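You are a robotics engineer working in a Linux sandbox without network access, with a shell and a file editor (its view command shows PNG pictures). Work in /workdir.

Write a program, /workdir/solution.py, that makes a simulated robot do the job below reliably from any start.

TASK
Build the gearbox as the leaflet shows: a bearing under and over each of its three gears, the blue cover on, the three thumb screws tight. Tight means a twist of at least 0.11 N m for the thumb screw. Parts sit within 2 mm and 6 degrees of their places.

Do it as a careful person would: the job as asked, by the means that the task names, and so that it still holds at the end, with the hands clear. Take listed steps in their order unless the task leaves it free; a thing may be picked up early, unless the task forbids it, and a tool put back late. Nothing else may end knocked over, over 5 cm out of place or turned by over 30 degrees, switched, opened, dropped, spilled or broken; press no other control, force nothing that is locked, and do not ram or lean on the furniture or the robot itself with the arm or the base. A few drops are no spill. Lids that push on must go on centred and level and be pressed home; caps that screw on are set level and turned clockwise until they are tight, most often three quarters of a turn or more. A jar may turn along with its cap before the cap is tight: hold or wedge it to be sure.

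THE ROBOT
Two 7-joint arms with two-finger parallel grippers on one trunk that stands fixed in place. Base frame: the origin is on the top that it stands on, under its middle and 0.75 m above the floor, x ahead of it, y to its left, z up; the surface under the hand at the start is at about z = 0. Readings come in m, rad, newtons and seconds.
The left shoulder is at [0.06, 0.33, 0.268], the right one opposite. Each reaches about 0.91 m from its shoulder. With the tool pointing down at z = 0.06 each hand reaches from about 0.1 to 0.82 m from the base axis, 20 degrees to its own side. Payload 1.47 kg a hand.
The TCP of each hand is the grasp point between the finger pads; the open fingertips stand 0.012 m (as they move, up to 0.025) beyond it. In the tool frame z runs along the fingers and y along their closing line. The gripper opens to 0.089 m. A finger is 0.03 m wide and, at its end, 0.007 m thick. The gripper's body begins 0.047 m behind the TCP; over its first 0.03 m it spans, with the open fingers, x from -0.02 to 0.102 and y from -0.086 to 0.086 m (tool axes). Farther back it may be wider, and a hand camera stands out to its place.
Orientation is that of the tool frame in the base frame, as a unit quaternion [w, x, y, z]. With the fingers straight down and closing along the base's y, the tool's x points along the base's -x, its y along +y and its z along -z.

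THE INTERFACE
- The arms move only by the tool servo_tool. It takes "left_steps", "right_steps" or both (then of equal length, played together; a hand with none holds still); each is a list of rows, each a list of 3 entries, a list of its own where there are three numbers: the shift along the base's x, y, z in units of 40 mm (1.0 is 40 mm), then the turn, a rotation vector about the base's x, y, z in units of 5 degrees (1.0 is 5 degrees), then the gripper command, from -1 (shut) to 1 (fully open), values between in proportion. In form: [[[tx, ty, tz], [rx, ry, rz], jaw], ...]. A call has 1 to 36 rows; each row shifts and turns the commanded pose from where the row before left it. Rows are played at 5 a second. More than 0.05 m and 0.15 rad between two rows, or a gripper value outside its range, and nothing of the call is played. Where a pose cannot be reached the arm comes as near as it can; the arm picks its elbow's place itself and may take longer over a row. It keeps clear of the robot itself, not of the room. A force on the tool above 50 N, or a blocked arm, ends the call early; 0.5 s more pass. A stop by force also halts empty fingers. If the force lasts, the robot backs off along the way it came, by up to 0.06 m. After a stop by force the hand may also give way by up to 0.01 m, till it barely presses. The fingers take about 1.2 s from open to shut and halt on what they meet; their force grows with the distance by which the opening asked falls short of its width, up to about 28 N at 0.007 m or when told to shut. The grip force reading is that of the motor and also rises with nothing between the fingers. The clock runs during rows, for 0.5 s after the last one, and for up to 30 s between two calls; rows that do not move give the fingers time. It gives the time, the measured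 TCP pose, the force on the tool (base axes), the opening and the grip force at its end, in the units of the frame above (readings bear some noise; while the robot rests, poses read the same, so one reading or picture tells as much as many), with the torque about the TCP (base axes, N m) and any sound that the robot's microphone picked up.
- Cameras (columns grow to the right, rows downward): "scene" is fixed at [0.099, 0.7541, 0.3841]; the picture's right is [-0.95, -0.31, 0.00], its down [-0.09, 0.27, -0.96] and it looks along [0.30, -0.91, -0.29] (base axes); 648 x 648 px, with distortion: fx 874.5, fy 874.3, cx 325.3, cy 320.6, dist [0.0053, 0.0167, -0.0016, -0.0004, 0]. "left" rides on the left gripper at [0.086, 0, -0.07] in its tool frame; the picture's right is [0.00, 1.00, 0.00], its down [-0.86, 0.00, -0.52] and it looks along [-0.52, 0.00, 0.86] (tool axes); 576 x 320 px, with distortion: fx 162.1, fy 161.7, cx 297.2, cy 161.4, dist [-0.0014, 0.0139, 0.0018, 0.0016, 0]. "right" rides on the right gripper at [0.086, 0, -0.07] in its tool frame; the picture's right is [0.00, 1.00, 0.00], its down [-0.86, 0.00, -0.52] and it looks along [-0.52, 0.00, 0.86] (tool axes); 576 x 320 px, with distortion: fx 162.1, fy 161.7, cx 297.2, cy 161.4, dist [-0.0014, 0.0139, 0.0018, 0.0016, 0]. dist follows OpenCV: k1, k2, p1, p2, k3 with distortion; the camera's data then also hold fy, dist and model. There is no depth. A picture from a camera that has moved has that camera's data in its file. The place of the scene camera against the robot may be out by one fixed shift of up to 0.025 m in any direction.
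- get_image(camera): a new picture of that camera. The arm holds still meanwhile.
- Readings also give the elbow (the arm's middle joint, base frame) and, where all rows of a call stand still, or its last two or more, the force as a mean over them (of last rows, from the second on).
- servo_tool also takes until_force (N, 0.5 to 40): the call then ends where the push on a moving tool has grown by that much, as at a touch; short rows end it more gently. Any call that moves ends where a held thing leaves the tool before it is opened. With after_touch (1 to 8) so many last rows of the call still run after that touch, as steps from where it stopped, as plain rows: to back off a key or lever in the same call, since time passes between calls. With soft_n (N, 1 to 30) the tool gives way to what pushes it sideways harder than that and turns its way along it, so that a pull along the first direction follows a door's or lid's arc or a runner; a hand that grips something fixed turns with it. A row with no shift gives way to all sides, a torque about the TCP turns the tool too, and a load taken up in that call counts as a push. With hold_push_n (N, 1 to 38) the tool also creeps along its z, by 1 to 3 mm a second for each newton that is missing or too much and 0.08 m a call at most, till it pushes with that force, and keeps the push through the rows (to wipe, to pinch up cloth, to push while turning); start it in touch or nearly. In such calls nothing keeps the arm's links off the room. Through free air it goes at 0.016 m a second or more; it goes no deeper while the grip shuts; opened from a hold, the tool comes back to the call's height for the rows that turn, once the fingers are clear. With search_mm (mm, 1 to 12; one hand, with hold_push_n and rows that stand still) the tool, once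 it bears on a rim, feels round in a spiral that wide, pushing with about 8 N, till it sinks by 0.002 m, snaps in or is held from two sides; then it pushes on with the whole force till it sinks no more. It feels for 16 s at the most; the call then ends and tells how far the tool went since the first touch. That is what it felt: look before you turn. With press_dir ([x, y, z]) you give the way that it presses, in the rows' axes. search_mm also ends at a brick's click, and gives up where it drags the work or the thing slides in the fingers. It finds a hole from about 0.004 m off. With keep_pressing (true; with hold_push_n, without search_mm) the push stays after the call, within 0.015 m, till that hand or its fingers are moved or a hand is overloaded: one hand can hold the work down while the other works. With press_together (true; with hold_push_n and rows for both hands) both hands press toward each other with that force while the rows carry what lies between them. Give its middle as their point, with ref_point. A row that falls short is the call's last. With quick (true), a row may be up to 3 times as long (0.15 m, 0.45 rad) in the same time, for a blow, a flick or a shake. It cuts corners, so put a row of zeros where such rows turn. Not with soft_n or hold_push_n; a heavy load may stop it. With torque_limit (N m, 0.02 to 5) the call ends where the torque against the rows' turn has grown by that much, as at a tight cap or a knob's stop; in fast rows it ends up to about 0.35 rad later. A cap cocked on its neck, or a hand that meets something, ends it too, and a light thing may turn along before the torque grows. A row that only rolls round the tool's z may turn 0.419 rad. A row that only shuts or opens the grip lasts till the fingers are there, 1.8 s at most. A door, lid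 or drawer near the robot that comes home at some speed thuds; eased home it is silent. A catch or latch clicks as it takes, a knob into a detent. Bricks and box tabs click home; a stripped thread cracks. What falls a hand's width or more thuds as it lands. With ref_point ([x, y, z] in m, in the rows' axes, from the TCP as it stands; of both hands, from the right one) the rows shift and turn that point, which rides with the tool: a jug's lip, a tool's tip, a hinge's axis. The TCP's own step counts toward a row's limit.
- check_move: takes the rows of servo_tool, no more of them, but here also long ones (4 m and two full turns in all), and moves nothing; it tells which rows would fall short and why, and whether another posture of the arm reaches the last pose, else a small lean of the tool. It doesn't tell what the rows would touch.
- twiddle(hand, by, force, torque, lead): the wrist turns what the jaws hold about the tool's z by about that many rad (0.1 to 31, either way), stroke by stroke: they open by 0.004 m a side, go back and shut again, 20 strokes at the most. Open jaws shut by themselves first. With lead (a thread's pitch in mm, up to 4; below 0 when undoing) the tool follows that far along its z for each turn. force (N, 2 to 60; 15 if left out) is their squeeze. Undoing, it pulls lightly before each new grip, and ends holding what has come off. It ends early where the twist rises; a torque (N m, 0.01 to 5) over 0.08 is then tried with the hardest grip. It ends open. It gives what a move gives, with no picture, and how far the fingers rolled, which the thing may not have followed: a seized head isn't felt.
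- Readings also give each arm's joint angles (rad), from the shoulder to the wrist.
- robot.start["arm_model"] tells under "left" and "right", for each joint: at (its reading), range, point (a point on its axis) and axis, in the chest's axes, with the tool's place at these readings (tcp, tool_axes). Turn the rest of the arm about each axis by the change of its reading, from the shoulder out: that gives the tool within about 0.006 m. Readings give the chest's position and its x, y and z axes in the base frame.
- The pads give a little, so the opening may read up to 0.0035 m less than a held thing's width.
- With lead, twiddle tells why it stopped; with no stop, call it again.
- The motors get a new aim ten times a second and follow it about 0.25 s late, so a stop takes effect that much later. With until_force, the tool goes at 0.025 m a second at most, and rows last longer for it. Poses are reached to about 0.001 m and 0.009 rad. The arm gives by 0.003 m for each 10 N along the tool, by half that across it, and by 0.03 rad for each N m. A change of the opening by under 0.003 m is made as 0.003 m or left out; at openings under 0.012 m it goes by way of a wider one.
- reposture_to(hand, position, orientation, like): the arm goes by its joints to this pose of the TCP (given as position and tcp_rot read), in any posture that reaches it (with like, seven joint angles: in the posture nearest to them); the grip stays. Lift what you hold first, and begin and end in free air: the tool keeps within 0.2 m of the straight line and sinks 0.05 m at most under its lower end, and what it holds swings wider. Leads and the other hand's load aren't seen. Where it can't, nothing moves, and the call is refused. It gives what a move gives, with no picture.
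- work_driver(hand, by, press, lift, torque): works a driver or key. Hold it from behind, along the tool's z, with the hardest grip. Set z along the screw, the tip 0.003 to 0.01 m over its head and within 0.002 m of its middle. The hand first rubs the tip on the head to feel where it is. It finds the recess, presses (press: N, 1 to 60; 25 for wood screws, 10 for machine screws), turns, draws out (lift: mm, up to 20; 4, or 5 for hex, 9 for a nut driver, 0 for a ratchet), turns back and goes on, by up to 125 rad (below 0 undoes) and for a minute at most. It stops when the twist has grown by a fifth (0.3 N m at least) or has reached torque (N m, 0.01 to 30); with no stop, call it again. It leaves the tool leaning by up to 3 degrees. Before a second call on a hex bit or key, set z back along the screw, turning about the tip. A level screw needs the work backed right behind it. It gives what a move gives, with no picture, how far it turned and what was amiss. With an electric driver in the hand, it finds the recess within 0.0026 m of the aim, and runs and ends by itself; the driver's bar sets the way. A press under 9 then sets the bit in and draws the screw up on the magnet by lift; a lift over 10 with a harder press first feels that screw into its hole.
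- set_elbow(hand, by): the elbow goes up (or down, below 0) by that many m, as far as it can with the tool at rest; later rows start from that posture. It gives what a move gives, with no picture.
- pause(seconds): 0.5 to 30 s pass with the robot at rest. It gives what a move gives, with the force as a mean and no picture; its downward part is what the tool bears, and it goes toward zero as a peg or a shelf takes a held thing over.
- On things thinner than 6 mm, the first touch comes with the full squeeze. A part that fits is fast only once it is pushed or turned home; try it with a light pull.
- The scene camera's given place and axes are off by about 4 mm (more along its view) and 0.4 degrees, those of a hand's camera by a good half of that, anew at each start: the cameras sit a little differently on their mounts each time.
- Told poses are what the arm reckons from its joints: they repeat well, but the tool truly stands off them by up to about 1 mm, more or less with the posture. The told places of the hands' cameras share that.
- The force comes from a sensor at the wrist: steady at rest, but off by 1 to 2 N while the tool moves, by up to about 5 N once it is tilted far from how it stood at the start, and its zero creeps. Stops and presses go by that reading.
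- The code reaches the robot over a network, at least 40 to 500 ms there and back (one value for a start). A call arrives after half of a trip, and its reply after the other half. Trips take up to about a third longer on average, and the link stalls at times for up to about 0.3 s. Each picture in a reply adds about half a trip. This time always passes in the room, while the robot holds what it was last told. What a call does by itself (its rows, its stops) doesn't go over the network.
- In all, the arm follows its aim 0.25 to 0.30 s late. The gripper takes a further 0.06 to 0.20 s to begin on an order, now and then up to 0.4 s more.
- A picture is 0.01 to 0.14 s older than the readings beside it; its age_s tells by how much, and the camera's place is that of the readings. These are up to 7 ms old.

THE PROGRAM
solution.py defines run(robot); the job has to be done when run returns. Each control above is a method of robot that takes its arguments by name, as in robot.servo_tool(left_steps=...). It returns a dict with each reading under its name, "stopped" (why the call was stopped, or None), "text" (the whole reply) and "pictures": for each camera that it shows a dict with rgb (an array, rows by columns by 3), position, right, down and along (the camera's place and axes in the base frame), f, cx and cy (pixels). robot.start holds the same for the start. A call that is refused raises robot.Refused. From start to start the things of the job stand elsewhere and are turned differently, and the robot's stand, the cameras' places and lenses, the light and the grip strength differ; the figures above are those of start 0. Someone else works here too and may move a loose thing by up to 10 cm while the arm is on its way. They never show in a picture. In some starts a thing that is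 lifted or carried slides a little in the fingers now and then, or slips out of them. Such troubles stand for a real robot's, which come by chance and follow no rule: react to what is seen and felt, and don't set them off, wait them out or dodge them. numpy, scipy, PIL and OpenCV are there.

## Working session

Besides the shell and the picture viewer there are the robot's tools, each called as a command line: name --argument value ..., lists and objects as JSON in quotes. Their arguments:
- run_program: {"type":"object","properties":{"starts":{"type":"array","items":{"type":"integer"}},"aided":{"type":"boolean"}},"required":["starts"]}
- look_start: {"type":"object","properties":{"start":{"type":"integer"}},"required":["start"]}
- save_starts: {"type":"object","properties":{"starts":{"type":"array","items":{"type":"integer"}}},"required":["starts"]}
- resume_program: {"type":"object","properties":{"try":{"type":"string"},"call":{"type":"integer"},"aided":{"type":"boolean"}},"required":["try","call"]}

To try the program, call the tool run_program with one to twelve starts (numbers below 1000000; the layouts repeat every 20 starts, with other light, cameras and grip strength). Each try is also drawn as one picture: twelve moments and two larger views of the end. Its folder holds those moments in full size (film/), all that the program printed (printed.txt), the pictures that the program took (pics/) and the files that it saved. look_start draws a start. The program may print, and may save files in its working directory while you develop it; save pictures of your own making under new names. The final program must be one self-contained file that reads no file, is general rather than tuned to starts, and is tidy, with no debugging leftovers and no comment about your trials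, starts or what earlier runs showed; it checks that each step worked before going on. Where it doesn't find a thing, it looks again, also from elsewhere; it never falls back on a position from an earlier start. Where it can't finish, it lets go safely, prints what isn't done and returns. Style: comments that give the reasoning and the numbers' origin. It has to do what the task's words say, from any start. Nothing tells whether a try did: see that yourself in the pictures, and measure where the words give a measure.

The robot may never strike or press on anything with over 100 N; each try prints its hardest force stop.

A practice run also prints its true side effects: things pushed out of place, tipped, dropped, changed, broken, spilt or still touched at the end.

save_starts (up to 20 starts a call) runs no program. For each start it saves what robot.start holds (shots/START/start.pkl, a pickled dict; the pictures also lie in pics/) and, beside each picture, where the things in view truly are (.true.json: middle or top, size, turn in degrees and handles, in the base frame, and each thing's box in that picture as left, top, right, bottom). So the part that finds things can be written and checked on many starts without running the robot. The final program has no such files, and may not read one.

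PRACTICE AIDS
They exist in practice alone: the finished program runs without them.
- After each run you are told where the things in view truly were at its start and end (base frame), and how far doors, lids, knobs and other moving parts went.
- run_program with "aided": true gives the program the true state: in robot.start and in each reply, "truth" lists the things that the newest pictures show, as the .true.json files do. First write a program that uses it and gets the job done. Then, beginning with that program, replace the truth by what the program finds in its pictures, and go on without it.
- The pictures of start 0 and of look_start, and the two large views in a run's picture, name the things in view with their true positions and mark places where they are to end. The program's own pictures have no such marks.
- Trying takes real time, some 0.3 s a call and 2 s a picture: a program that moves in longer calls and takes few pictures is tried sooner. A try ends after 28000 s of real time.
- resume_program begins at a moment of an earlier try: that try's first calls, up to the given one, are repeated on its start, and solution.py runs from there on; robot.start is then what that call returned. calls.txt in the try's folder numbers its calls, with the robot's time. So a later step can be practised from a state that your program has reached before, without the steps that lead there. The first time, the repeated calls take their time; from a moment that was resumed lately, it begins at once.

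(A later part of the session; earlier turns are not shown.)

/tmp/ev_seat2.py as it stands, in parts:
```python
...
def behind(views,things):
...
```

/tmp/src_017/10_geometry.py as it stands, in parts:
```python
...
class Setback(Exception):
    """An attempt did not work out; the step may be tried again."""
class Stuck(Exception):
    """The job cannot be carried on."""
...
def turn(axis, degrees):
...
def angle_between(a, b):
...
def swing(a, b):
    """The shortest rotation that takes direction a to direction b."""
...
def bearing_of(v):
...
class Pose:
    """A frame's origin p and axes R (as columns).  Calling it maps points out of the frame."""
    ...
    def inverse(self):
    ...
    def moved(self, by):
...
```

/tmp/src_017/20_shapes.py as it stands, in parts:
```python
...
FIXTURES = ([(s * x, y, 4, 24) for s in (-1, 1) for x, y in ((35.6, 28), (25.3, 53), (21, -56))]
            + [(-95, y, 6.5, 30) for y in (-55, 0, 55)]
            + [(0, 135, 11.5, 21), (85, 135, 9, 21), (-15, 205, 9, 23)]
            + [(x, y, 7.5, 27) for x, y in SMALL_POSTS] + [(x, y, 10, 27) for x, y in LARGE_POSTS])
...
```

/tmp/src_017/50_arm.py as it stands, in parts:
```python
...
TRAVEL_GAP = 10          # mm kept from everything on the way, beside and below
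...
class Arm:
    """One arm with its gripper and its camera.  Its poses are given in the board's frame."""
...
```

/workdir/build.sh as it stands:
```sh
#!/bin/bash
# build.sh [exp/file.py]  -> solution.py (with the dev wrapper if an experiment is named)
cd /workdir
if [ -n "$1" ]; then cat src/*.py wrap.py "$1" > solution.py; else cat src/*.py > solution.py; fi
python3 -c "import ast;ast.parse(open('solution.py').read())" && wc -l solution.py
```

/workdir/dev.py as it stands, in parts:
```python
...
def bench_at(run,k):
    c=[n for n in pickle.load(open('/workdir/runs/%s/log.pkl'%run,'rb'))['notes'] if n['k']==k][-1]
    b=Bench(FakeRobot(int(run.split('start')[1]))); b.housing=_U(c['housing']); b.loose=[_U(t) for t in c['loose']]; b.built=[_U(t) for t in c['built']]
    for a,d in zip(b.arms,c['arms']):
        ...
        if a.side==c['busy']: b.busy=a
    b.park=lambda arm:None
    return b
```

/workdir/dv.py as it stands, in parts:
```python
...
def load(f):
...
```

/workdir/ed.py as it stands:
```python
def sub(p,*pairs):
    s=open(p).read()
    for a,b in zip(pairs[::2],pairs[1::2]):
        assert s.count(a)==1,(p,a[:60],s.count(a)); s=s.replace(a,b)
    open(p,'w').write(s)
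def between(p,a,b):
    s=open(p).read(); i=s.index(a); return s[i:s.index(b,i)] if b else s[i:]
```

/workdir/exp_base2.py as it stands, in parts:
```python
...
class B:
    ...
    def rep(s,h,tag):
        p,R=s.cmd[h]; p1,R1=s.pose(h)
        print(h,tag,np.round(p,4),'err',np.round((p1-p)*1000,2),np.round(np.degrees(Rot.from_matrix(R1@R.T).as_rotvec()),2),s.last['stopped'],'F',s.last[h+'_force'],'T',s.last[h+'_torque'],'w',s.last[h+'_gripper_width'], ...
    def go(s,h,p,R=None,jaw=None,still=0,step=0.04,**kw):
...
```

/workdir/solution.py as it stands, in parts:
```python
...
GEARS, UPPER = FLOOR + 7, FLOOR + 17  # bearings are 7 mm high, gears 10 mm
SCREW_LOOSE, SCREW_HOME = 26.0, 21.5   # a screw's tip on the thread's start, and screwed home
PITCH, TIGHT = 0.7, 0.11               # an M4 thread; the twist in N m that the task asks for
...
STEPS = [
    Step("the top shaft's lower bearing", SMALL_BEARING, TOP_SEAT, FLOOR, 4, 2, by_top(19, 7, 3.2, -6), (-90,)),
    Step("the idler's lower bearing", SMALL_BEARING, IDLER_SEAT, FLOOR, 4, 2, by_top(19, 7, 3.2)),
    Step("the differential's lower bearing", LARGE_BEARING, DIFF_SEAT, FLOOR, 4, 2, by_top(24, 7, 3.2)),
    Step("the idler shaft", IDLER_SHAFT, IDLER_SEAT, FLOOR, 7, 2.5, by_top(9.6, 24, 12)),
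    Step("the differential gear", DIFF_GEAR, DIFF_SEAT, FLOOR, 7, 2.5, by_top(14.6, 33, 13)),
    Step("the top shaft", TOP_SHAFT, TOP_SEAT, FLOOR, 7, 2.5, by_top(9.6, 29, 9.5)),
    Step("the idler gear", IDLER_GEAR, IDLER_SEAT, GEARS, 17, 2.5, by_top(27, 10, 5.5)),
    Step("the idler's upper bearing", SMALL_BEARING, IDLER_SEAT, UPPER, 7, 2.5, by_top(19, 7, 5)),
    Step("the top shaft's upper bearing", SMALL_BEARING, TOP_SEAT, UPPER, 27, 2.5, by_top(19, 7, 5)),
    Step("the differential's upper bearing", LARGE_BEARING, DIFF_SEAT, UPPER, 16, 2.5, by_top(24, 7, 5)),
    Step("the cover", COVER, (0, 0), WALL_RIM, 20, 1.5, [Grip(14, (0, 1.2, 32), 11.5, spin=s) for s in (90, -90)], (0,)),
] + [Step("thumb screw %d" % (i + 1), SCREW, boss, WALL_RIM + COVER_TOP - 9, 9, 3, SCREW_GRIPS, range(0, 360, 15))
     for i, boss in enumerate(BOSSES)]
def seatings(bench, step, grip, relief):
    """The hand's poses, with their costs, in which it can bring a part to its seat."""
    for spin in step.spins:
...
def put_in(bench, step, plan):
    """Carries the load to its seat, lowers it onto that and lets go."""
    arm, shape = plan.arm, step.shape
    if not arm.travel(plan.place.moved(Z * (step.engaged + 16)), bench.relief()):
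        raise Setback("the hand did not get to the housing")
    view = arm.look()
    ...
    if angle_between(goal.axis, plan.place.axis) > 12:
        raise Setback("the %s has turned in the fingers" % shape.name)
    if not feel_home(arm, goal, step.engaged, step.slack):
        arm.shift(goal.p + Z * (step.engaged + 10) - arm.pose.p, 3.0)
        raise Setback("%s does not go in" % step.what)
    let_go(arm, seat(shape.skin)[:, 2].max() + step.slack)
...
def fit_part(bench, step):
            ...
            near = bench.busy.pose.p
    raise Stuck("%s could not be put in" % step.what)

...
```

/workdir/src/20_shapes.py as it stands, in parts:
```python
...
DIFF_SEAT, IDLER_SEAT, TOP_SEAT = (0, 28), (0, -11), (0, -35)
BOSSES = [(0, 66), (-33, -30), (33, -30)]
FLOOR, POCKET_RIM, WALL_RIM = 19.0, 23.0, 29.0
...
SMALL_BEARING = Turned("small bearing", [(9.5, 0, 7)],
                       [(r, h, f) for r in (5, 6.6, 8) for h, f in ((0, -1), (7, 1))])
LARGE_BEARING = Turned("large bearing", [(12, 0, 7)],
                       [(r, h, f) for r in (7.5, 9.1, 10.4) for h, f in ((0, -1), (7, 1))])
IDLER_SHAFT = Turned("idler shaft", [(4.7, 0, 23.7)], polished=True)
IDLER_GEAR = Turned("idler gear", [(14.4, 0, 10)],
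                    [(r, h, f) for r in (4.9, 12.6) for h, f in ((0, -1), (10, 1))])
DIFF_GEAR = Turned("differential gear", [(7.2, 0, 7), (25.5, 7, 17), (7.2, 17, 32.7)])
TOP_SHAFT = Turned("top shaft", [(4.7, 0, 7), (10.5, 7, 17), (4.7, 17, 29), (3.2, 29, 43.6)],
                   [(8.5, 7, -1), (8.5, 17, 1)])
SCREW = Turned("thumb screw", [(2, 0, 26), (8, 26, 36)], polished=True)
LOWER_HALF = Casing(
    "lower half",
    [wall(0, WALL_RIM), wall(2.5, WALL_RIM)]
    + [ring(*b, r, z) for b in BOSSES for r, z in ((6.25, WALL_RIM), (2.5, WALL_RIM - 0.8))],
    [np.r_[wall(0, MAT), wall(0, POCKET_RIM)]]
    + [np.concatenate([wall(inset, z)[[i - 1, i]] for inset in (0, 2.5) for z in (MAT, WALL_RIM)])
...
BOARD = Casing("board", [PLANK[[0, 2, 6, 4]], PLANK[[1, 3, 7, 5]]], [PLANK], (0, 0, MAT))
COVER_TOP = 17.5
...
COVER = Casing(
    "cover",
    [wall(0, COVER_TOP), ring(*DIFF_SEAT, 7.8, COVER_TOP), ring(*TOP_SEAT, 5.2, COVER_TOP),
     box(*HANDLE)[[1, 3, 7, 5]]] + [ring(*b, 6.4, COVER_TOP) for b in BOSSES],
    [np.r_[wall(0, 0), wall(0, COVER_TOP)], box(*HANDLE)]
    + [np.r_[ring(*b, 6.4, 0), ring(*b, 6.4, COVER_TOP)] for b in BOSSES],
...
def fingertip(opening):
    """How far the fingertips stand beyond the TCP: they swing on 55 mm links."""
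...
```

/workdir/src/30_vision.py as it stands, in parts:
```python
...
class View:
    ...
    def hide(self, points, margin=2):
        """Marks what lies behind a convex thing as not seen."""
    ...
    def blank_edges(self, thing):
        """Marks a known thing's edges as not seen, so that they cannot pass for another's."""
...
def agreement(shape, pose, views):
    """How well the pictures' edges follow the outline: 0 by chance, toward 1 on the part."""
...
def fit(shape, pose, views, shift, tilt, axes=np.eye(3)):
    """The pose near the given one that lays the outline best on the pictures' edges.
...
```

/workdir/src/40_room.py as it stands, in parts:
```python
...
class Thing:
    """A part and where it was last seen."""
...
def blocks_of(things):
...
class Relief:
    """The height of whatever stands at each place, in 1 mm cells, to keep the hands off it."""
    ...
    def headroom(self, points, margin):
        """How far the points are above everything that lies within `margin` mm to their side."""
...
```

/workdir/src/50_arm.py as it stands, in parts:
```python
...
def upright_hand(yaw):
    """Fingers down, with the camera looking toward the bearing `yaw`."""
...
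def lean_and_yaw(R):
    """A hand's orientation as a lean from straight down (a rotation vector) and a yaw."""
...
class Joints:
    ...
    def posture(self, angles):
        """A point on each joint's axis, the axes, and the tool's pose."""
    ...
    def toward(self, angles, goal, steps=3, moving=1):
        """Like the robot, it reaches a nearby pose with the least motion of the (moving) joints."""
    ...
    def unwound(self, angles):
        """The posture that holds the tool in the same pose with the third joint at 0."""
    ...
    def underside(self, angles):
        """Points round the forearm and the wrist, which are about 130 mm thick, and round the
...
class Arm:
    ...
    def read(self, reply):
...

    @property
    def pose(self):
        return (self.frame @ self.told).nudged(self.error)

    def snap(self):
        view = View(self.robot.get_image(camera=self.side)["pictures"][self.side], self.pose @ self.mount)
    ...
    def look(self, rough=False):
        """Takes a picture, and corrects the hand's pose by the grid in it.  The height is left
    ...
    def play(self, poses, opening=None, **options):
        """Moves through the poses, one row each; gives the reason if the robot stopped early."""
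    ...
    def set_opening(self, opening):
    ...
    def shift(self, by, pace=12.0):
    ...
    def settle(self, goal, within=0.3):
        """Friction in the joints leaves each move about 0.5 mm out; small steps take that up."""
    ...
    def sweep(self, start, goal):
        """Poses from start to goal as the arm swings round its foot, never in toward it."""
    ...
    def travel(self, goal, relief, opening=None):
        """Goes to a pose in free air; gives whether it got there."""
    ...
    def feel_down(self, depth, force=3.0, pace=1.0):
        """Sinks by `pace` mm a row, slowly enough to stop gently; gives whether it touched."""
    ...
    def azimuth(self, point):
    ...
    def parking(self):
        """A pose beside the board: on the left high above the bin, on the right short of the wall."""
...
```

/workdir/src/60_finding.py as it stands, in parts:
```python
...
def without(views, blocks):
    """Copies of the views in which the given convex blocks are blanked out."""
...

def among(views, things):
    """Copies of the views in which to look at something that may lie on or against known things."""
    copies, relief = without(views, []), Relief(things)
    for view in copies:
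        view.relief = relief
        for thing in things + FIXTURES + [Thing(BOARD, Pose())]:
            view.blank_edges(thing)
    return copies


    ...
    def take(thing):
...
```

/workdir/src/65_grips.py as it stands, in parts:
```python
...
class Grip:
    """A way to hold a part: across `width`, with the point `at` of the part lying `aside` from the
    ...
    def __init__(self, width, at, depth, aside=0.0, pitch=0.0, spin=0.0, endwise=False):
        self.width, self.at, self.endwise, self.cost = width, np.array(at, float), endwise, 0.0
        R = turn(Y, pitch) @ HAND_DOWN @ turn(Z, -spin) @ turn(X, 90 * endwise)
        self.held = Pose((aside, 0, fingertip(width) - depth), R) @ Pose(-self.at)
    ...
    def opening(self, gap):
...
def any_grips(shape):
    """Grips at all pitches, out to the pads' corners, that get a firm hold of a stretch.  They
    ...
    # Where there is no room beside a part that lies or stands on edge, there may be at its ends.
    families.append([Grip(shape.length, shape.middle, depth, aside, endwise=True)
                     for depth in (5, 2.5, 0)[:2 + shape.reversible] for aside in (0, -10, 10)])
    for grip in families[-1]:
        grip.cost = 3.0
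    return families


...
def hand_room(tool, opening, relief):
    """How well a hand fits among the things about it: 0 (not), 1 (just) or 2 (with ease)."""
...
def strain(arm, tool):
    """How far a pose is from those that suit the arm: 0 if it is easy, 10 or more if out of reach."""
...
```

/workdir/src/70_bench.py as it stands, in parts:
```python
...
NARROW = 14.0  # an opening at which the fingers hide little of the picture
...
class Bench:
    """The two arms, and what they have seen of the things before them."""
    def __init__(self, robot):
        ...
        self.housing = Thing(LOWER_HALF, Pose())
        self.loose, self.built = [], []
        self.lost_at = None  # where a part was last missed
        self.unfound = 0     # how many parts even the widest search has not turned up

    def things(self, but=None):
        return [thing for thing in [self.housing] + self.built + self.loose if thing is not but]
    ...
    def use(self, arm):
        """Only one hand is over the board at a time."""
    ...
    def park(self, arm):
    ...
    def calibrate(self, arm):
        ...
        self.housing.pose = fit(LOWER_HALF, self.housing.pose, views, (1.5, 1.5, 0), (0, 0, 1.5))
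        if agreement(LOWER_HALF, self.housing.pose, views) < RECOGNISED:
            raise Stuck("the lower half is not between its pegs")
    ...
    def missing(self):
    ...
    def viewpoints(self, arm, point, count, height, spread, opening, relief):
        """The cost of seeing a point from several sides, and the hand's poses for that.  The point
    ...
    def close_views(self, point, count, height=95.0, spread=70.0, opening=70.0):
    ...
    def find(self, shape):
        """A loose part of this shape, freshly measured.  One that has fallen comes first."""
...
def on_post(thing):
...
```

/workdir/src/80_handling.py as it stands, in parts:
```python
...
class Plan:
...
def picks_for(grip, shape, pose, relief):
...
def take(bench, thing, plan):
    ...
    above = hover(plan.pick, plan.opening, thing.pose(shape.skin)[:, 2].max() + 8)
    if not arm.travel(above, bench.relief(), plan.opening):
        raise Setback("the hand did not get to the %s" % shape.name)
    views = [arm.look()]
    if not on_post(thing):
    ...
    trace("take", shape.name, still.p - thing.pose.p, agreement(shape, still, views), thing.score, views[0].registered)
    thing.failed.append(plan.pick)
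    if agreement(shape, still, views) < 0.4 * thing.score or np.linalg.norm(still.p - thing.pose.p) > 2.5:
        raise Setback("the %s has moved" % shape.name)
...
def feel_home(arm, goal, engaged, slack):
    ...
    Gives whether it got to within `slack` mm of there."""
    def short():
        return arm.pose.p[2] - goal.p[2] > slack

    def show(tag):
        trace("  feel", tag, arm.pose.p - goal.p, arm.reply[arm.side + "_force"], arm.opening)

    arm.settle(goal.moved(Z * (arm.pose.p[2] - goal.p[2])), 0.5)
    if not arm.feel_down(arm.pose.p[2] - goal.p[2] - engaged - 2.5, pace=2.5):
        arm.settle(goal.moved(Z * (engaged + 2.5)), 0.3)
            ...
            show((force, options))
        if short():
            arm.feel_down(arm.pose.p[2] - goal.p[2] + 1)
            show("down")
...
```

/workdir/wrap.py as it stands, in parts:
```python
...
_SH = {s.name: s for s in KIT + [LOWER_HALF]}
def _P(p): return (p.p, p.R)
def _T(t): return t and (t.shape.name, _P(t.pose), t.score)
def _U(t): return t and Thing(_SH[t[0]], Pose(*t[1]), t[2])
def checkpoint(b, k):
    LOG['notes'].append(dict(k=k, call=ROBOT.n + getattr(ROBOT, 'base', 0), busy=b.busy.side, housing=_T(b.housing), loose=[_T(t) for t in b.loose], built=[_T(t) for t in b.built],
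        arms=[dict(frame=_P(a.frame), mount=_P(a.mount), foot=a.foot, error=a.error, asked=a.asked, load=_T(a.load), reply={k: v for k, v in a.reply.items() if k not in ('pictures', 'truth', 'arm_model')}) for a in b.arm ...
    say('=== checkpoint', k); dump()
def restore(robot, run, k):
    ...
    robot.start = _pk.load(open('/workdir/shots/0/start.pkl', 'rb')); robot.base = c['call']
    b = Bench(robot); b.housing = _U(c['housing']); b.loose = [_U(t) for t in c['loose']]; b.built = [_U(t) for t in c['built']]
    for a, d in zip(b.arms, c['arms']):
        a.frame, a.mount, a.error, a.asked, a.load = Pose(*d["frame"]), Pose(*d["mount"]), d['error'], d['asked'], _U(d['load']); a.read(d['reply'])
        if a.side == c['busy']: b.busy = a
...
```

```bash
cd /workdir; cat > src/90_job.py <<'EOF'

# -------------------------------------------------------------------------------- the job

class Step:
    """A part, its place in the lower half, and how to put it there.

    The part is let go `drop` above its place, or at worst `slack` higher; it first meets its seat
    `engaged` higher.  `spins` are the ways round that the hand may stand.
    """

    def __init__(self, what, shape, place, grips, engaged, slack=2.5, drop=0.0, spins=(90, -90)):
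        self.what, self.shape, self.place, self.release = what, shape, Pose(place), Pose(place + Z * drop)
        self.engaged, self.slack, self.spins = engaged, slack, spins
        self.families = [[grip] for grip in grips]

    def is_filled_by(self, thing, housing):
        """The limits are those of the task, and a little for the measuring."""
        seen = housing.pose.inverse() @ thing.pose
        return (thing.shape is self.shape and np.linalg.norm(seen(self.shape.middle) - self.place(self.shape.middle)) < 2.5
                and (abs(seen.axis[2]) if self.shape.reversible else seen.axis[2]) > np.cos(np.radians(8)))


def by_top(width, top, depth, aside=0.0):
    return [Grip(width, Z * top, depth, aside)]


GEARS, UPPER = FLOOR + 7, FLOOR + 17   # bearings are 7 mm high, gears 10 mm
SCREW_LOOSE, SCREW_HOME = 26.0, 21.5   # a screw's tip on the thread's start, and screwed home
PITCH, TIGHT = 0.7, 0.11               # an M4 thread; the twist in N m that the task asks for
# A lying screw is taken by the head with a corner of the pads, and the hand then swings by 90 degrees.
SCREW_GRIPS = [Grip(16, Z * 31, 4, -10 * np.sign(pitch), pitch) for pitch in (-70, -60, -45, -30, 30, 45, 60, 70)]
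# The pads need 4 mm of a bearing, so they land on the pocket's rim 1 mm before it is home.
IN_POCKET = dict(engaged=3, slack=1.5, drop=1)
STEPS = [
    Step("the top shaft's lower bearing", SMALL_BEARING, (*TOP_SEAT, FLOOR), by_top(19, 7, 4, -6), spins=(-90,), **IN_POCKET),
    Step("the idler's lower bearing", SMALL_BEARING, (*IDLER_SEAT, FLOOR), by_top(19, 7, 4), **IN_POCKET),
    Step("the differential's lower bearing", LARGE_BEARING, (*DIFF_SEAT, FLOOR), by_top(24, 7, 4), **IN_POCKET),
    Step("the idler shaft", IDLER_SHAFT, (*IDLER_SEAT, FLOOR), by_top(9.6, 24, 12), 7),
    Step("the differential gear", DIFF_GEAR, (*DIFF_SEAT, FLOOR), by_top(14.6, 33, 13), 7),
    Step("the top shaft", TOP_SHAFT, (*TOP_SEAT, FLOOR), by_top(9.6, 29, 9.5), 7),
    Step("the idler gear", IDLER_GEAR, (*IDLER_SEAT, GEARS), by_top(27, 10, 5.5), 17),
    Step("the idler's upper bearing", SMALL_BEARING, (*IDLER_SEAT, UPPER), by_top(19, 7, 5), 7),
    Step("the top shaft's upper bearing", SMALL_BEARING, (*TOP_SEAT, UPPER), by_top(19, 7, 5), 27),
    Step("the differential's upper bearing", LARGE_BEARING, (*DIFF_SEAT, UPPER), by_top(24, 7, 5), 16),
    Step("the cover", COVER, (0, 0, WALL_RIM), sum(any_grips(COVER), []), 20, slack=1.5, spins=(0,)),
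]
# With 9 mm of it in the cover's hole, a screw is guided well enough to drop onto its thread.
SCREW_STEPS = [Step("thumb screw %d" % number, SCREW, (*boss, SCREW_LOOSE), SCREW_GRIPS, 9,
                    drop=WALL_RIM + COVER_TOP - 9 - SCREW_LOOSE, spins=range(0, 360, 15))
               for number, boss in enumerate(BOSSES, 1)]


def follow_housing(bench, view, carried=()):
    """The lower half has about 1 mm of play between its pegs, so it is measured anew each time."""
    if any(step.shape is COVER for step in bench.done):
        shape, height, hiding = COVER, WALL_RIM, [thing for thing in bench.built if thing.shape is SCREW]
    else:
        shape, height, hiding = LOWER_HALF, 0, bench.built
    views = without([view], blocks_of([*hiding, *carried]))
    seen = fit(shape, bench.housing.pose.moved(Z * height), views, (0.6, 0.6, 0), (0, 0, 0.6))
    trace("housing", seen.p, bearing_of(seen.R[:, 0]), agreement(shape, seen, views), view.registered)
    if agreement(shape, seen, views) > 0.3:
        bench.housing.pose = seen.moved(-Z * height)


def seatings(bench, step, grip, relief):
    """The hand's poses, with their costs, in which it can bring a part to its seat."""
    for spin in step.spins:
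        tool = grip.tool(bench.housing.pose @ step.release, spin)
        room = hand_room(tool, grip.opening(2.5), relief) if step.shape is SCREW else 2
        if room:
            yield 4 - 2 * room + (angle_between(tool.axis, -Z) / 40) ** 2, tool


def put_in(bench, step, plan):
    """Carries the load to its seat, lowers it onto that and lets go."""
    arm, shape = plan.arm, step.shape
    if not arm.travel(plan.place.moved(Z * (step.engaged + 16)), bench.relief()):
        raise Setback("the hand did not get to the housing")
    view = arm.look()
    measure_load(arm, view)
    follow_housing(bench, view, [Thing(shape, arm.pose @ arm.load.pose)])
    seat = bench.housing.pose @ step.release
    if shape is not COVER:  # a round part need only be upright
        held = plan.place @ arm.load.pose
        seat = Pose(seat.p, swing(held.axis, Z) @ held.R)
    goal = seat @ arm.load.pose.inverse()
    if angle_between(goal.axis, plan.place.axis) > 12:
        raise Setback("the %s has turned in the fingers" % shape.name)
    if not feel_home(arm, goal, step.engaged, step.slack):
        arm.shift(goal.p + Z * (step.engaged + 10) - arm.pose.p, 3.0)
        raise Setback("%s does not go in" % step.what)
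    let_go(arm, seat(shape.skin)[:, 2].max() + step.slack)


def stayed_in(bench, step):
    """The touch has told that the part went all the way in; pictures tell that it is still there.
    Half hidden among the others, the faintest parts score 0.4."""
    place, views = bench.housing.pose @ step.place, []
    for count, height in ((2, 95.0), (3, 80.0)):
        views += bench.close_views(place(step.shape.middle), count, height)
        seen = Thing(step.shape, fit(step.shape, place, behind(views, bench.things()), 0.5, 1))
        trace("seated", step.shape.name, seen.middle - place(step.shape.middle), agreement(step.shape, seen.pose, behind(views, bench.things())))
        if step.is_filled_by(seen, bench.housing) and agreement(step.shape, seen.pose, behind(views, bench.things())) > 0.35:
            return True
    return False


def attempt(bench, step):
    """Brings a step's part one move nearer to its place."""
    if bench.busy.load:
        lay_aside(bench, bench.busy)
    thing = bench.find(step.shape)
    trace("found", step.what, thing.middle, thing.pose.axis, thing.score)
    for other in STEPS + SCREW_STEPS:
        if other not in bench.done and other.is_filled_by(thing, bench.housing):  # it fell right in
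            bench.loose.remove(thing)
            return bench.done.append(other)
    relief = bench.relief(thing)
    plan = plan_move(bench, thing, step.families, lambda grip: seatings(bench, step, grip, relief))
    if not plan:
        return rearrange(bench, thing, step.families)
    take(bench, thing, plan)
    put_in(bench, step, plan)
    if not stayed_in(bench, step):
        raise Setback("%s has not stayed in its place" % step.what)
    bench.done.append(step)


def fit_part(bench, step):
    for _ in range(12):
        try:
            if step not in bench.done:
                attempt(bench, step)
        except Setback as setback:
            print("Trying again:", setback)
            trace("SETBACK", setback, bench.busy.pose.p)
            bench.lost_at = bench.busy.pose.p
    if step not in bench.done:
        raise Stuck("%s could not be put in" % step.what)


# The pads reach 6 mm down a head that is home, and over the whole of one that is still loose.
HEAD_GRIP = Grip(16, Z * (SCREW_HOME + SCREW.length), 6)


def on_head(bench, arm, step):
    """The hand's pose on a screw, with the wrist in the middle of its range."""
    axis = bench.housing.pose(step.place.p * (1, 1, 0))
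    return Pose(HEAD_GRIP.tool(Pose(axis)).p, upright_hand(arm.azimuth(axis) + 200))


def go_over_head(bench, arm, step, opening):
    if not arm.travel(on_head(bench, arm, step).moved(Z * 18), bench.relief(), opening):
        raise Setback("the hand did not get to %s" % step.what)
    follow_housing(bench, arm.look())
    arm.settle(on_head(bench, arm, step).moved(Z * 13), 0.4)


def straddle(bench, arm, step):
    go_over_head(bench, arm, step, HEAD_GRIP.opening(4.5))
    if arm.feel_down(13, pace=1.5):
        raise Setback("the fingers met something beside %s" % step.what)
    arm.settle(on_head(bench, arm, step), 0.4)


def try_twist(arm):
    """Turns the head clockwise with the hardest grip, and gives the twist that it held.

    The pads slip at little more than the twist asked for, and get their best hold as they ride
    over a corner of the knurl, every 22 degrees.  The highest reading may be noise, so the
    second highest counts.
    """
    zero, twists = arm.twist, [0.0]
    arm.set_opening(0)
    for count in range(1, 31):
        arm.play([Pose(arm.pose.p, turn(Z, -3) @ arm.pose.R)])
        twists = sorted(twists + [arm.twist - zero])
        if twists[-2] > TIGHT + 0.025 or (count > 2 and twists[-1] < 0.035):
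            break
    trace("twist", zero, count, np.array(twists[-6:]), arm.opening, arm.reply[arm.side + "_grip_force"], arm.reply[arm.side + "_force"])
    arm.set_opening(HEAD_GRIP.opening(4.5))
    return twists[-2]


def head_gap(bench, arm, step):
    """By how much a screw stands higher than home, felt with the shut fingertips."""
    go_over_head(bench, arm, step, None)
    arm.set_opening(0)
    arm.feel_down(12, 2.5)
    gap = arm.pose.p[2] - fingertip(0) - HEAD_GRIP.at[2]
    trace("gap", gap, arm.reply[arm.side + "_force"])
    arm.shift(Z * 12)
    return gap


def tighten(bench, step):
    arm = bench.use(min(bench.arms, key=lambda arm: strain(arm, on_head(bench, arm, step)) + (arm is not bench.busy)))
    for _ in range(8):
        try:
            straddle(bench, arm, step)
            if try_twist(arm) < TIGHT + 0.005:
                arm.read(arm.robot.twiddle(hand=arm.side, by=31.0, torque=TIGHT, lead=PITCH))
            elif head_gap(bench, arm, step) < 1.5:
                return
            else:  # it has jammed on the way down: back off by a turn
                straddle(bench, arm, step)
                arm.read(arm.robot.twiddle(hand=arm.side, by=-6.3, force=28, lead=-PITCH))
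        except Setback as setback:
            print("Trying again:", setback)
            trace("SETBACK", setback, bench.busy.pose.p)
    raise Stuck("%s does not come tight" % step.what)


def clear_hands(bench):
    """Puts down whatever is still held, and takes the hand away from the board."""
    arm = bench.busy
    try:
        if arm.load:
            lay_aside(bench, arm)
    except (Setback, Stuck):
        if arm.load:
            arm.feel_down(arm.pose.p[2], 2.5, 3.0)
    arm.load = None
    arm.set_opening(max(arm.opening + 5, NARROW))
    bench.park(arm)


def run(robot):
    bench, tight = Bench(robot), []
    try:
        bench.prepare()
        for step in STEPS + SCREW_STEPS:
            fit_part(bench, step)
        for step in SCREW_STEPS:
            tighten(bench, step)
            tight.append(step)
        print("The gearbox is built, and its three screws are tight.")
    except (Stuck, robot.Refused) as trouble:
        print("Giving up:", trouble)
        print("Not in place:", ", ".join(step.what for step in STEPS + SCREW_STEPS if step not in bench.done) or "nothing")
        print("Not tight:", ", ".join(step.what for step in SCREW_STEPS if step not in tight))
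    clear_hands(bench)
EOF
python3 - <<'EOF'
from ed import *
sub('src/60_finding.py',
'''def among(views, things):
    """Copies of the views in which to look at something that may lie on or against known things."""
    copies, relief = without(views, []), Relief(things)
    for view in copies:
        view.relief = relief
        for thing in things + FIXTURES + [Thing(BOARD, Pose())]:
            view.blank_edges(thing)
    return copies
''','''def behind(views, things):
    """Copies of the views that leave out whatever the known things hide."""
    copies, relief = without(views, []), Relief(things)
    for view in copies:
        view.relief = relief
    return copies


def among(views, things):
    """Copies of the views in which to look for something that may lie on or against known things."""
    copies = behind(views, things)
    for view, thing in itertools.product(copies, things + FIXTURES + [Thing(BOARD, Pose())]):
        view.blank_edges(thing)
    return copies
''')
sub('src/70_bench.py',
'''        self.loose, self.built = [], []
''','''        self.loose = []      # the Things that lie about
        self.done = []       # the Steps whose parts are in their places
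''',
'''    def things(self, but=None):''','''    @property
    def built(self):
        return [Thing(step.shape, self.housing.pose @ step.place) for step in self.done]

    def things(self, but=None):''')
sub('src/80_handling.py',
'''    if not arm.travel(above, bench.relief(), plan.opening):
        raise Setback("the hand did not get to the %s" % shape.name)
''','''    thing.failed.append(plan.pick)  # unless it is gone from here by the end
    if not arm.travel(above, bench.relief(), plan.opening):
        raise Setback("the hand did not get to the %s" % shape.name)
''','''    thing.failed.append(plan.pick)
    if agreement''','''    if agreement''',
between('src/80_handling.py','    def short():','    def show'),
'''    def short():
        return arm.pose.p[2] - goal.p[2]

''',
between('src/80_handling.py','        if short():\n            arm.feel',None),
'''        if short() > 0.7:
            arm.feel_down(short() + 1)
            show("down")
        if short() < (slack if force else 1.0):
            return True
    return False
''',
'''    if not arm.feel_down(arm.pose.p[2] - goal.p[2] - engaged - 2.5, pace=2.5):''','''    if not arm.feel_down(short() - engaged - 2.5, pace=2.5):''',
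'''    arm.settle(goal.moved(Z * (arm.pose.p[2] - goal.p[2])), 0.5)''','''    arm.settle(goal.moved(Z * short()), 0.5)''')
sub('wrap.py',"built=[_T(t) for t in b.built],","done=[ALL.index(s) for s in b.done], unfound=b.unfound,",
"error=a.error, asked","error=a.error, height_error=a.height_error, asked",
"b.built = [_U(t) for t in c['built']]","b.done = [ALL[i] for i in c.get('done', range(len(c.get('built', []))))]",
"a.read(d['reply'])","a.read(d['reply']); a.height_error = d.get('height_error', 0.0)",
"def _P(p)","ALL = STEPS + SCREW_STEPS\ndef _P(p)")
sub('dev.py',"b.built=[_U(t) for t in c['built']]","b.done=[ALL[i] for i in c.get('done',range(len(c.get('built',[]))))]",
"def _U(t)","ALL=STEPS+SCREW_STEPS\ndef _U(t)","a.read(d['reply'])","a.read(d['reply']); a.height_error=d.get('height_error',0.0)")
open('exp/parts.py','w').write('''TIGHTEN = set(range(0, 20, 1))
_fit_part, _tighten, _prepare, _run = fit_part, tighten, Bench.prepare, run
def fit_part(b, step):
    checkpoint(b, ALL.index(step)); _fit_part(b, step)
def tighten(b, step):
    checkpoint(b, 3 + ALL.index(step)); _tighten(b, step)
def prepare(b):
    _prepare(b)
    for t in b.loose:
        if not on_post(t): trace(t.shape.name, t.middle + b.arms[0].frame.inverse().p, t.pose.axis, t.score)
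    trace('MISSING', [s.name for s in b.missing()])
Bench.prepare = prepare
run = wrapped(_run)
''')
EOF
./build.sh exp/parts.py; python3 -c "
exec(open('/workdir/dev.py').read())
print(fingertip(0),fingertip(16),HEAD_GRIP.tool(Pose()).p)"
```

```text
1944 solution.py
24.218639865002146 24.950908339470082 [ 0.    0.   76.45]
```

```bash
cd /workdir; cat > /tmp/pl.py <<'EOF'
exec(open("/workdir/dev.py").read())
LOG=dict(notes=[])
for run,k in (('017_start5',13),('017_start7',6),('017_start0',0),('017_start0',10),('017_start8',12)):
    b=bench_at(run,k); step=ALL[k]
    thing=min((t for t in b.loose if t.shape is step.shape),key=lambda t:np.linalg.norm(t.middle))
    print(run,k,thing.middle,thing.pose.axis,'base',thing.middle+b.arms[0].frame.inverse().p)
    t0=time.time(); relief=b.relief(thing)
    plan=plan_move(b,thing,step.families,lambda grip:seatings(b,step,grip,relief))
    print(time.time()-t0)
    if plan: print('  tcp base',plan.pick.p+b.arms[0].frame.inverse().p)
    spots=free_spots(relief,thing.middle)
    plan=plan_move(b,thing,step.families+any_grips(thing.shape),lambda grip:resting_places(thing,grip.held,grip.opening(2.5),spots,relief))
    print(time.time()-t0)
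    print([ (round(c,1),a.side,len(t)) for c,a,t in (b.viewpoints(a,thing.middle,3,80,70,70,relief) for a in b.arms)])
EOF
python3 /tmp/pl.py
```

```text
017_start5 13 [-158.1   173.65    8.  ] [ 0.02 -1.    0.  ] base [192.09 248.64   8.  ]
no plan thumb screw 0 0
0.04677319526672363
no plan thumb screw 30 9
2.6003637313842773
[(np.float64(4.7), 'right', 3), (np.float64(11.3), 'left', 3)]
017_start7 6 [-169.78  200.21    5.  ] [-0.  0. -1.] base [180.57 225.46   5.  ]
plan idler gear right 3.26 0 pick [0. 0.]/15 place [0. 0.]/-90 37.0 27 [ 0.    0.   19.28]
0.24596571922302246
  tcp base [180.57 225.46  29.28]
plan idler gear right 2.75 0 pick [0. 0.]/165 place [0. 0.]/150 37.0 27 [ 0.    0.   19.28]
3.725154399871826
[(np.float64(2.4), 'right', 3), (np.float64(12.1), 'left', 3)]
017_start0 0 [ -25.04 -124.76   27.5 ] [0. 0. 1.] base [ 324.6  -199.35   27.5 ]Traceback (most recent call last):
  File "/tmp/pl.py", line 8, in <module>
    plan=plan_move(b,thing,step.families,lambda grip:seatings(b,step,grip,relief))
  File "/workdir/src/80_handling.py", line 61, in plan_move
    bench.use(bench.busy)
    ~~~~~~~~~^^^^^^^^^^^^
  File "/workdir/src/70_bench.py", line 41, in use
    arm.unwind()
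    ~~~~~~~~~~^^
  File "/workdir/src/50_arm.py", line 168, in unwind
    self.rise_to(150)  # the hand may sink by 50 mm on the way
    ~~~~~~~~~~~~^^^^^
  File "/workdir/src/50_arm.py", line 162, in rise_to
    self.shift(Z * (height - self.pose.p[2]), 25.0)
    ~~~~~~~~~~^^^^^^^^^^^^^^^^^^^^^^^^^^^^^^^^^^^^^
  File "/workdir/src/50_arm.py", line 180, in shift
    return self.play(straight(self.pose, self.pose.moved(by), pace))
           ~~~~~~~~~^^^^^^^^^^^^^^^^^^^^^^^^^^^^^^^^^^^^^^^^^^^^^^^^
  File "/workdir/src/50_arm.py", line 134, in play
    stopped = self.read(self.robot.servo_tool(**{self.side + "_steps": rows[i:i + 36]}, **options))
                        ^^^^^^^^^^^^^^^^^^^^^
AttributeError: 'FakeRobot' object has no attribute 'servo_tool'
```

```bash
cd /workdir; python3 - <<'EOF'
from ed import *
sub('dev.py',"    b.park=lambda arm:None\n","    b.park=lambda arm:None\n    for a in b.arms: a.angles=a.joints.unwound(a.angles)\n")
EOF
cat > /tmp/pl2.py <<'EOF'
exec(open("/workdir/dev.py").read())
LOG=dict(notes=[])
b=bench_at('017_start5',13); step=ALL[13]
thing=min((t for t in b.loose if t.shape is step.shape),key=lambda t:np.linalg.norm(t.middle))
relief=b.relief(thing); spots=free_spots(relief,thing.middle); print(spots)
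for fam in step.families+any_grips(SCREW):
    for g in fam:
        p=list(picks_for(g,SCREW,thing.pose,relief))
        if p:
            pl=list(resting_places(thing,g.held,g.opening(2.5),spots,relief))
            print(g.width,g.endwise,g.held(g.at),g.held.axis,len(p),len(pl),[(round(c,1),o,np.degrees(lean_and_yaw(t.R)[0][:2]).round(),round(lean_and_yaw(t.R)[1]),[round(strain(a,t),1) for a in b.arms]) for c,o,t in p][:3])
            break
EOF
python3 /tmp/pl2.py | sed 's/np.float64//g; s/array//g' | cut -c1-250
```

```text
[([-40., 100.,  16.]), ([ 40., 180.,  16.]), ([60., 80., 16.])]
4 False [ 0.    0.   22.01] [ 1.  0. -0.] 1 72 [((3.7), 14.0, ([  0., -15.]), 91, [(59.4), (42.8)])]
4 False [12.    0.   22.01] [ 0.97  0.   -0.26] 1 69 [((3.8), 14.0, ([ 15., -14.]), 93, [(16.2), (22.6)])]
4 False [-12.     0.    22.01] [-0.97  0.   -0.26] 1 72 [((3.8), 14.0, ([ 15., -14.]), -87, [(15.5), (27.1)])]
4 False [-10.     0.    22.01] [-1.  0. -0.] 1 70 [((3.7), 14.0, ([  0., -15.]), -89, [(67.0), (47.8)])]
36.0 True [ 0.    0.   19.22] [ 0. -1. -0.] 1 64 [((2.0), (46.0), ([0., 0.]), 1, [(11.9), (22.9)])]
```

```bash
cd /workdir; python3 - <<'EOF'
from ed import *
sub('src/65_grips.py','''    families.append([Grip(shape.length, shape.middle, depth, aside, endwise=True)
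                     for depth in (5, 2.5, 0)[:2 + shape.reversible] for aside in (0, -10, 10)])
    for grip in families[-1]:
        grip.cost = 3.0
    return families
''','''    for spin in (0, 180):
        families.append([Grip(shape.length, shape.middle, depth, aside, spin=spin, endwise=True)
                         for depth in (5, 2.5, 0)[:2 + shape.reversible] for aside in (0, -10, 10)])
    return families
''','''        self.width, self.at, self.endwise, self.cost = width, np.array(at, float), endwise, 0.0
''','''        self.width, self.at, self.endwise, self.cost = width, np.array(at, float), endwise, 3.0 * endwise
''')
EOF
cat > /tmp/pl3.py <<'EOF'
exec(open("/workdir/dev.py").read())
LOG=dict(notes=[])
def foresee(self, poses, relief):
    angles, base = self.angles, self.frame.inverse()
    for i,pose in enumerate(poses):
        before, angles = angles, self.joints.toward(angles, base @ pose)
        spare = np.minimum(angles - self.joints.range[:, 0], self.joints.range[:, 1] - angles)
        c=(np.any((spare < 0.06) & (abs(angles) > abs(before))), abs(angles - before).max() > 0.45, self.joints.posture(angles)[0][3, 2] < 370, relief.headroom(self.frame(self.joints.underside(angles)), TRAVEL_GAP) < TRAVEL_GAP)
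        if any(c):
            print('  fail',self.side,i,len(poses),np.array(c)*1,angles,(base@pose).p,np.degrees(lean_and_yaw(pose.R)[0][:2]).round(),round(lean_and_yaw(pose.R)[1])); return False
    return True
Arm.foresee=foresee
b=bench_at('017_start5',13); step=ALL[13]
print(b.arms[0].joints.range.T,b.busy.side,[a.angles for a in b.arms],[(a.frame.inverse()@a.pose).p for a in b.arms])
thing=min((t for t in b.loose if t.shape is step.shape),key=lambda t:np.linalg.norm(t.middle))
relief=b.relief(thing); spots=free_spots(relief,thing.middle)
plan=plan_move(b,thing,step.families+any_grips(thing.shape),lambda grip:resting_places(thing,grip.held,grip.opening(2.5),spots,relief))
EOF
python3 /tmp/pl3.py
```

```text
[[-3.05 -2.02 -3.05 -0.05 -3.05 -1.66 -3.05]
 [ 3.05  2.06  3.05  3.16  3.05  3.11  3.05]] left [array([-0.48, -0.6 ,  0.  ,  2.29,  0.  ,  1.45,  1.09]), array([ 0.83, -0.11,  0.  ,  2.59, -0.01,  0.65, -0.27])] [array([ 330.53, -469.86,  329.48]), array([310.9 ,  57.76,  95.2 ])]
  fail right 15 120 [0 1 0 0] [-0.48  0.24 -0.    0.27  0.01  2.62  1.1 ] [ 330.53 -469.86  638.21] [ 0. -0.] 90
  fail right 15 128 [0 1 0 0] [-0.48  0.24 -0.    0.27  0.01  2.62  1.1 ] [ 330.53 -469.86  638.21] [ 0. -0.] 90
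  fail right 15 122 [0 1 0 0] [-0.48  0.4  -0.01 -0.02  0.01  2.76  1.1 ] [ 330.53 -469.86  648.55] [ 0. -0.] 90
  fail right 15 120 [0 1 0 0] [-0.49  0.25  0.01  0.27  0.    2.62  1.1 ] [ 330.53 -469.86  638.92] [ 0. -0.] 90
  fail right 15 124 [0 1 0 0] [-0.49  0.25  0.01  0.27  0.    2.62  1.1 ] [ 330.53 -469.86  638.92] [ 0. -0.] 90
  fail right 16 120 [0 1 0 0] [-0.48  0.37  0.02  0.03 -0.    2.74  1.11] [ 330.53 -469.86  658.48] [ 0. -0.] 90
  fail right 16 128 [0 1 0 0] [-0.48  0.37  0.02  0.03 -0.    2.74  1.11] [ 330.53 -469.86  658.48] [ 0. -0.] 90
  fail left 10 36 [1 0 0 0] [ 0.59 -0.87  0.03  3.11  0.03  0.91  0.36] [226.54 214.09  99.83] [-0. -0.] 167
  fail left 10 40 [1 0 0 0] [ 0.59 -0.87  0.03  3.11  0.03  0.91  0.36] [226.54 214.09  99.83] [-0. -0.] 167
  fail left 9 35 [1 0 0 0] [ 0.82 -0.93  0.06  3.12 -0.27  1.   -0.4 ] [222.67 221.6  106.77] [ 11. -11.] 99
  fail left 9 39 [1 0 0 0] [ 0.82 -0.93  0.06  3.12 -0.27  1.   -0.4 ] [222.67 221.6  106.77] [ 11. -11.] 99
  fail left 16 51 [1 0 0 0] [ 0.86 -0.96 -0.37  3.12 -0.37  0.98 -1.89] [221.49 219.92  98.16] [-0. -0.] 23
  fail left 19 49 [1 0 0 0] [ 0.55 -0.95  0.43  3.11  0.09  0.95  1.63] [226.27 217.46 107.69] [ 11. -11.] -130
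no plan thumb screw 36 13
```

```bash
cd /workdir; python3 - <<'EOF'
from ed import *
sub('dev.py',"    for a in b.arms: a.angles=a.joints.unwound(a.angles)\n","""    for a in b.arms:
        a.angles=a.joints.unwound(a.angles)
        if a is not b.busy:
            for p in a.sweep(a.pose,a.parking()): a.angles=a.joints.toward(a.angles,a.frame.inverse()@p)
            a.told=a.frame.inverse()@a.parking(); a.error=np.zeros(6)
""")
EOF
python3 /tmp/pl3.py;  python3 /tmp/pl.py
```

```text
[[-3.05 -2.02 -3.05 -0.05 -3.05 -1.66 -3.05]
 [ 3.05  2.06  3.05  3.16  3.05  3.11  3.05]] left [array([-0.4 , -0.72,  0.18,  2.35,  0.12,  1.51,  1.3 ]), array([ 0.83, -0.11,  0.  ,  2.59, -0.01,  0.65, -0.27])] [array([ 330.  , -365.09,  330.  ]), array([310.9 ,  57.76,  95.2 ])]
plan thumb screw right 10.24 0 pick [0. 0.]/-179 place [0. 0.]/180 46.0 36.0 [ 0.    0.   19.22]
017_start5 13 [-158.1   173.65    8.  ] [ 0.02 -1.    0.  ] base [192.09 248.64   8.  ]
no plan thumb screw 0 0
0.03232264518737793
plan thumb screw right 10.24 0 pick [0. 0.]/-179 place [0. 0.]/180 46.0 36.0 [ 0.    0.   19.22]
2.647566318511963
[(np.float64(3.3), 'right', 3), (np.float64(12.8), 'left', 3)]
017_start7 6 [-169.78  200.21    5.  ] [-0.  0. -1.] base [180.57 225.46   5.  ]
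plan idler gear right 3.26 0 pick [0. 0.]/15 place [0. 0.]/-90 37.0 27 [ 0.    0.   19.28]
0.24735784530639648
  tcp base [180.57 225.46  29.28]
plan idler gear right 2.75 0 pick [0. 0.]/165 place [0. 0.]/150 37.0 27 [ 0.    0.   19.28]
3.7297205924987793
[(np.float64(2.4), 'right', 3), (np.float64(12.1), 'left', 3)]
017_start0 0 [ -25.04 -124.76   27.5 ] [0. 0. 1.] base [ 324.6  -199.35   27.5 ]
plan small bearing right 1.03 0 pick [0. 0.]/-105 place [0. 0.]/-90 29.0 19 [-6.    0.   20.96]
0.1898646354675293
  tcp base [ 326.15 -193.56   51.96]
plan small bearing right 0.83 0 pick [0. 0.]/-60 place [0. 0.]/-60 29.0 19 [-6.    0.   20.96]
3.1330642700195312
[(np.float64(0.8), 'right', 3), (np.float64(2.2), 'left', 3)]
017_start0 10 [  73.09 -142.61   33.5 ] [-0.  0.  1.] base [ 422.73 -217.2    33.5 ]
plan cover right 2.54 0 pick [0. 0.]/175 place [0. 0.]/92 24.0 14 [ 0.    0.   13.42]
0.16615867614746094
  tcp base [ 427.51 -217.6    61.42]
plan cover right 0.16 0 pick [0. 0.]/175 place [0. 0.]/180 24.0 14 [ 0.    0.   13.42]
0.4675474166870117
[(np.float64(0.8), 'right', 3), (np.float64(4.0), 'left', 3)]
017_start8 12 [101.63 -72.7   23.93] [0.94 0.34 0.  ] base [451.5    2.35  23.93]
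plan thumb screw left 9.07 0 pick [-10.  28.]/20 place [  1. -60.]/1 26.0 16 [-10.     0.    20.95]
0.2854752540588379
  tcp base [465.42   7.43  47.08]
plan thumb screw left 0.37 0 pick [0. 0.]/-160 place [0. 0.]/-150 14.0 4 [ 0.    0.   19.01]
2.8183541297912598
[(np.float64(2.0), 'right', 3), (np.float64(0.8), 'left', 3)]
```

```bash
cd /workdir; cat > exp/parts.py <<'EOF'
import os as _os
TIGHTEN = None
_fit_part, _tighten, _prepare, _run = fit_part, tighten, Bench.prepare, run
def fit_part(b, step):
    checkpoint(b, ALL.index(step)); _fit_part(b, step)
def tighten(b, step):
    checkpoint(b, 3 + ALL.index(step))
    if TIGHTEN is None or ALL.index(step) in TIGHTEN: _tighten(b, step)
def prepare(b):
    trace(_os.getcwd())
    _prepare(b)
    for t in b.loose:
        if not on_post(t): trace(t.shape.name, t.middle + b.arms[0].frame.inverse().p, t.pose.axis, t.score)
    trace('MISSING', [s.name for s in b.missing()])
Bench.prepare = prepare
run = wrapped(_run)
EOF
sed -i 's/^TIGHTEN = None/TIGHTEN = {12}/' exp/parts.py; ./build.sh exp/parts.py; python3 -m pyflakes solution.py 2>/dev/null | head; free -m
```

```text
1946 solution.py
               total        used        free      shared  buff/cache   available
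Mem:            3984         358        3535          13         312        3626
Swap:              0           0           0
```

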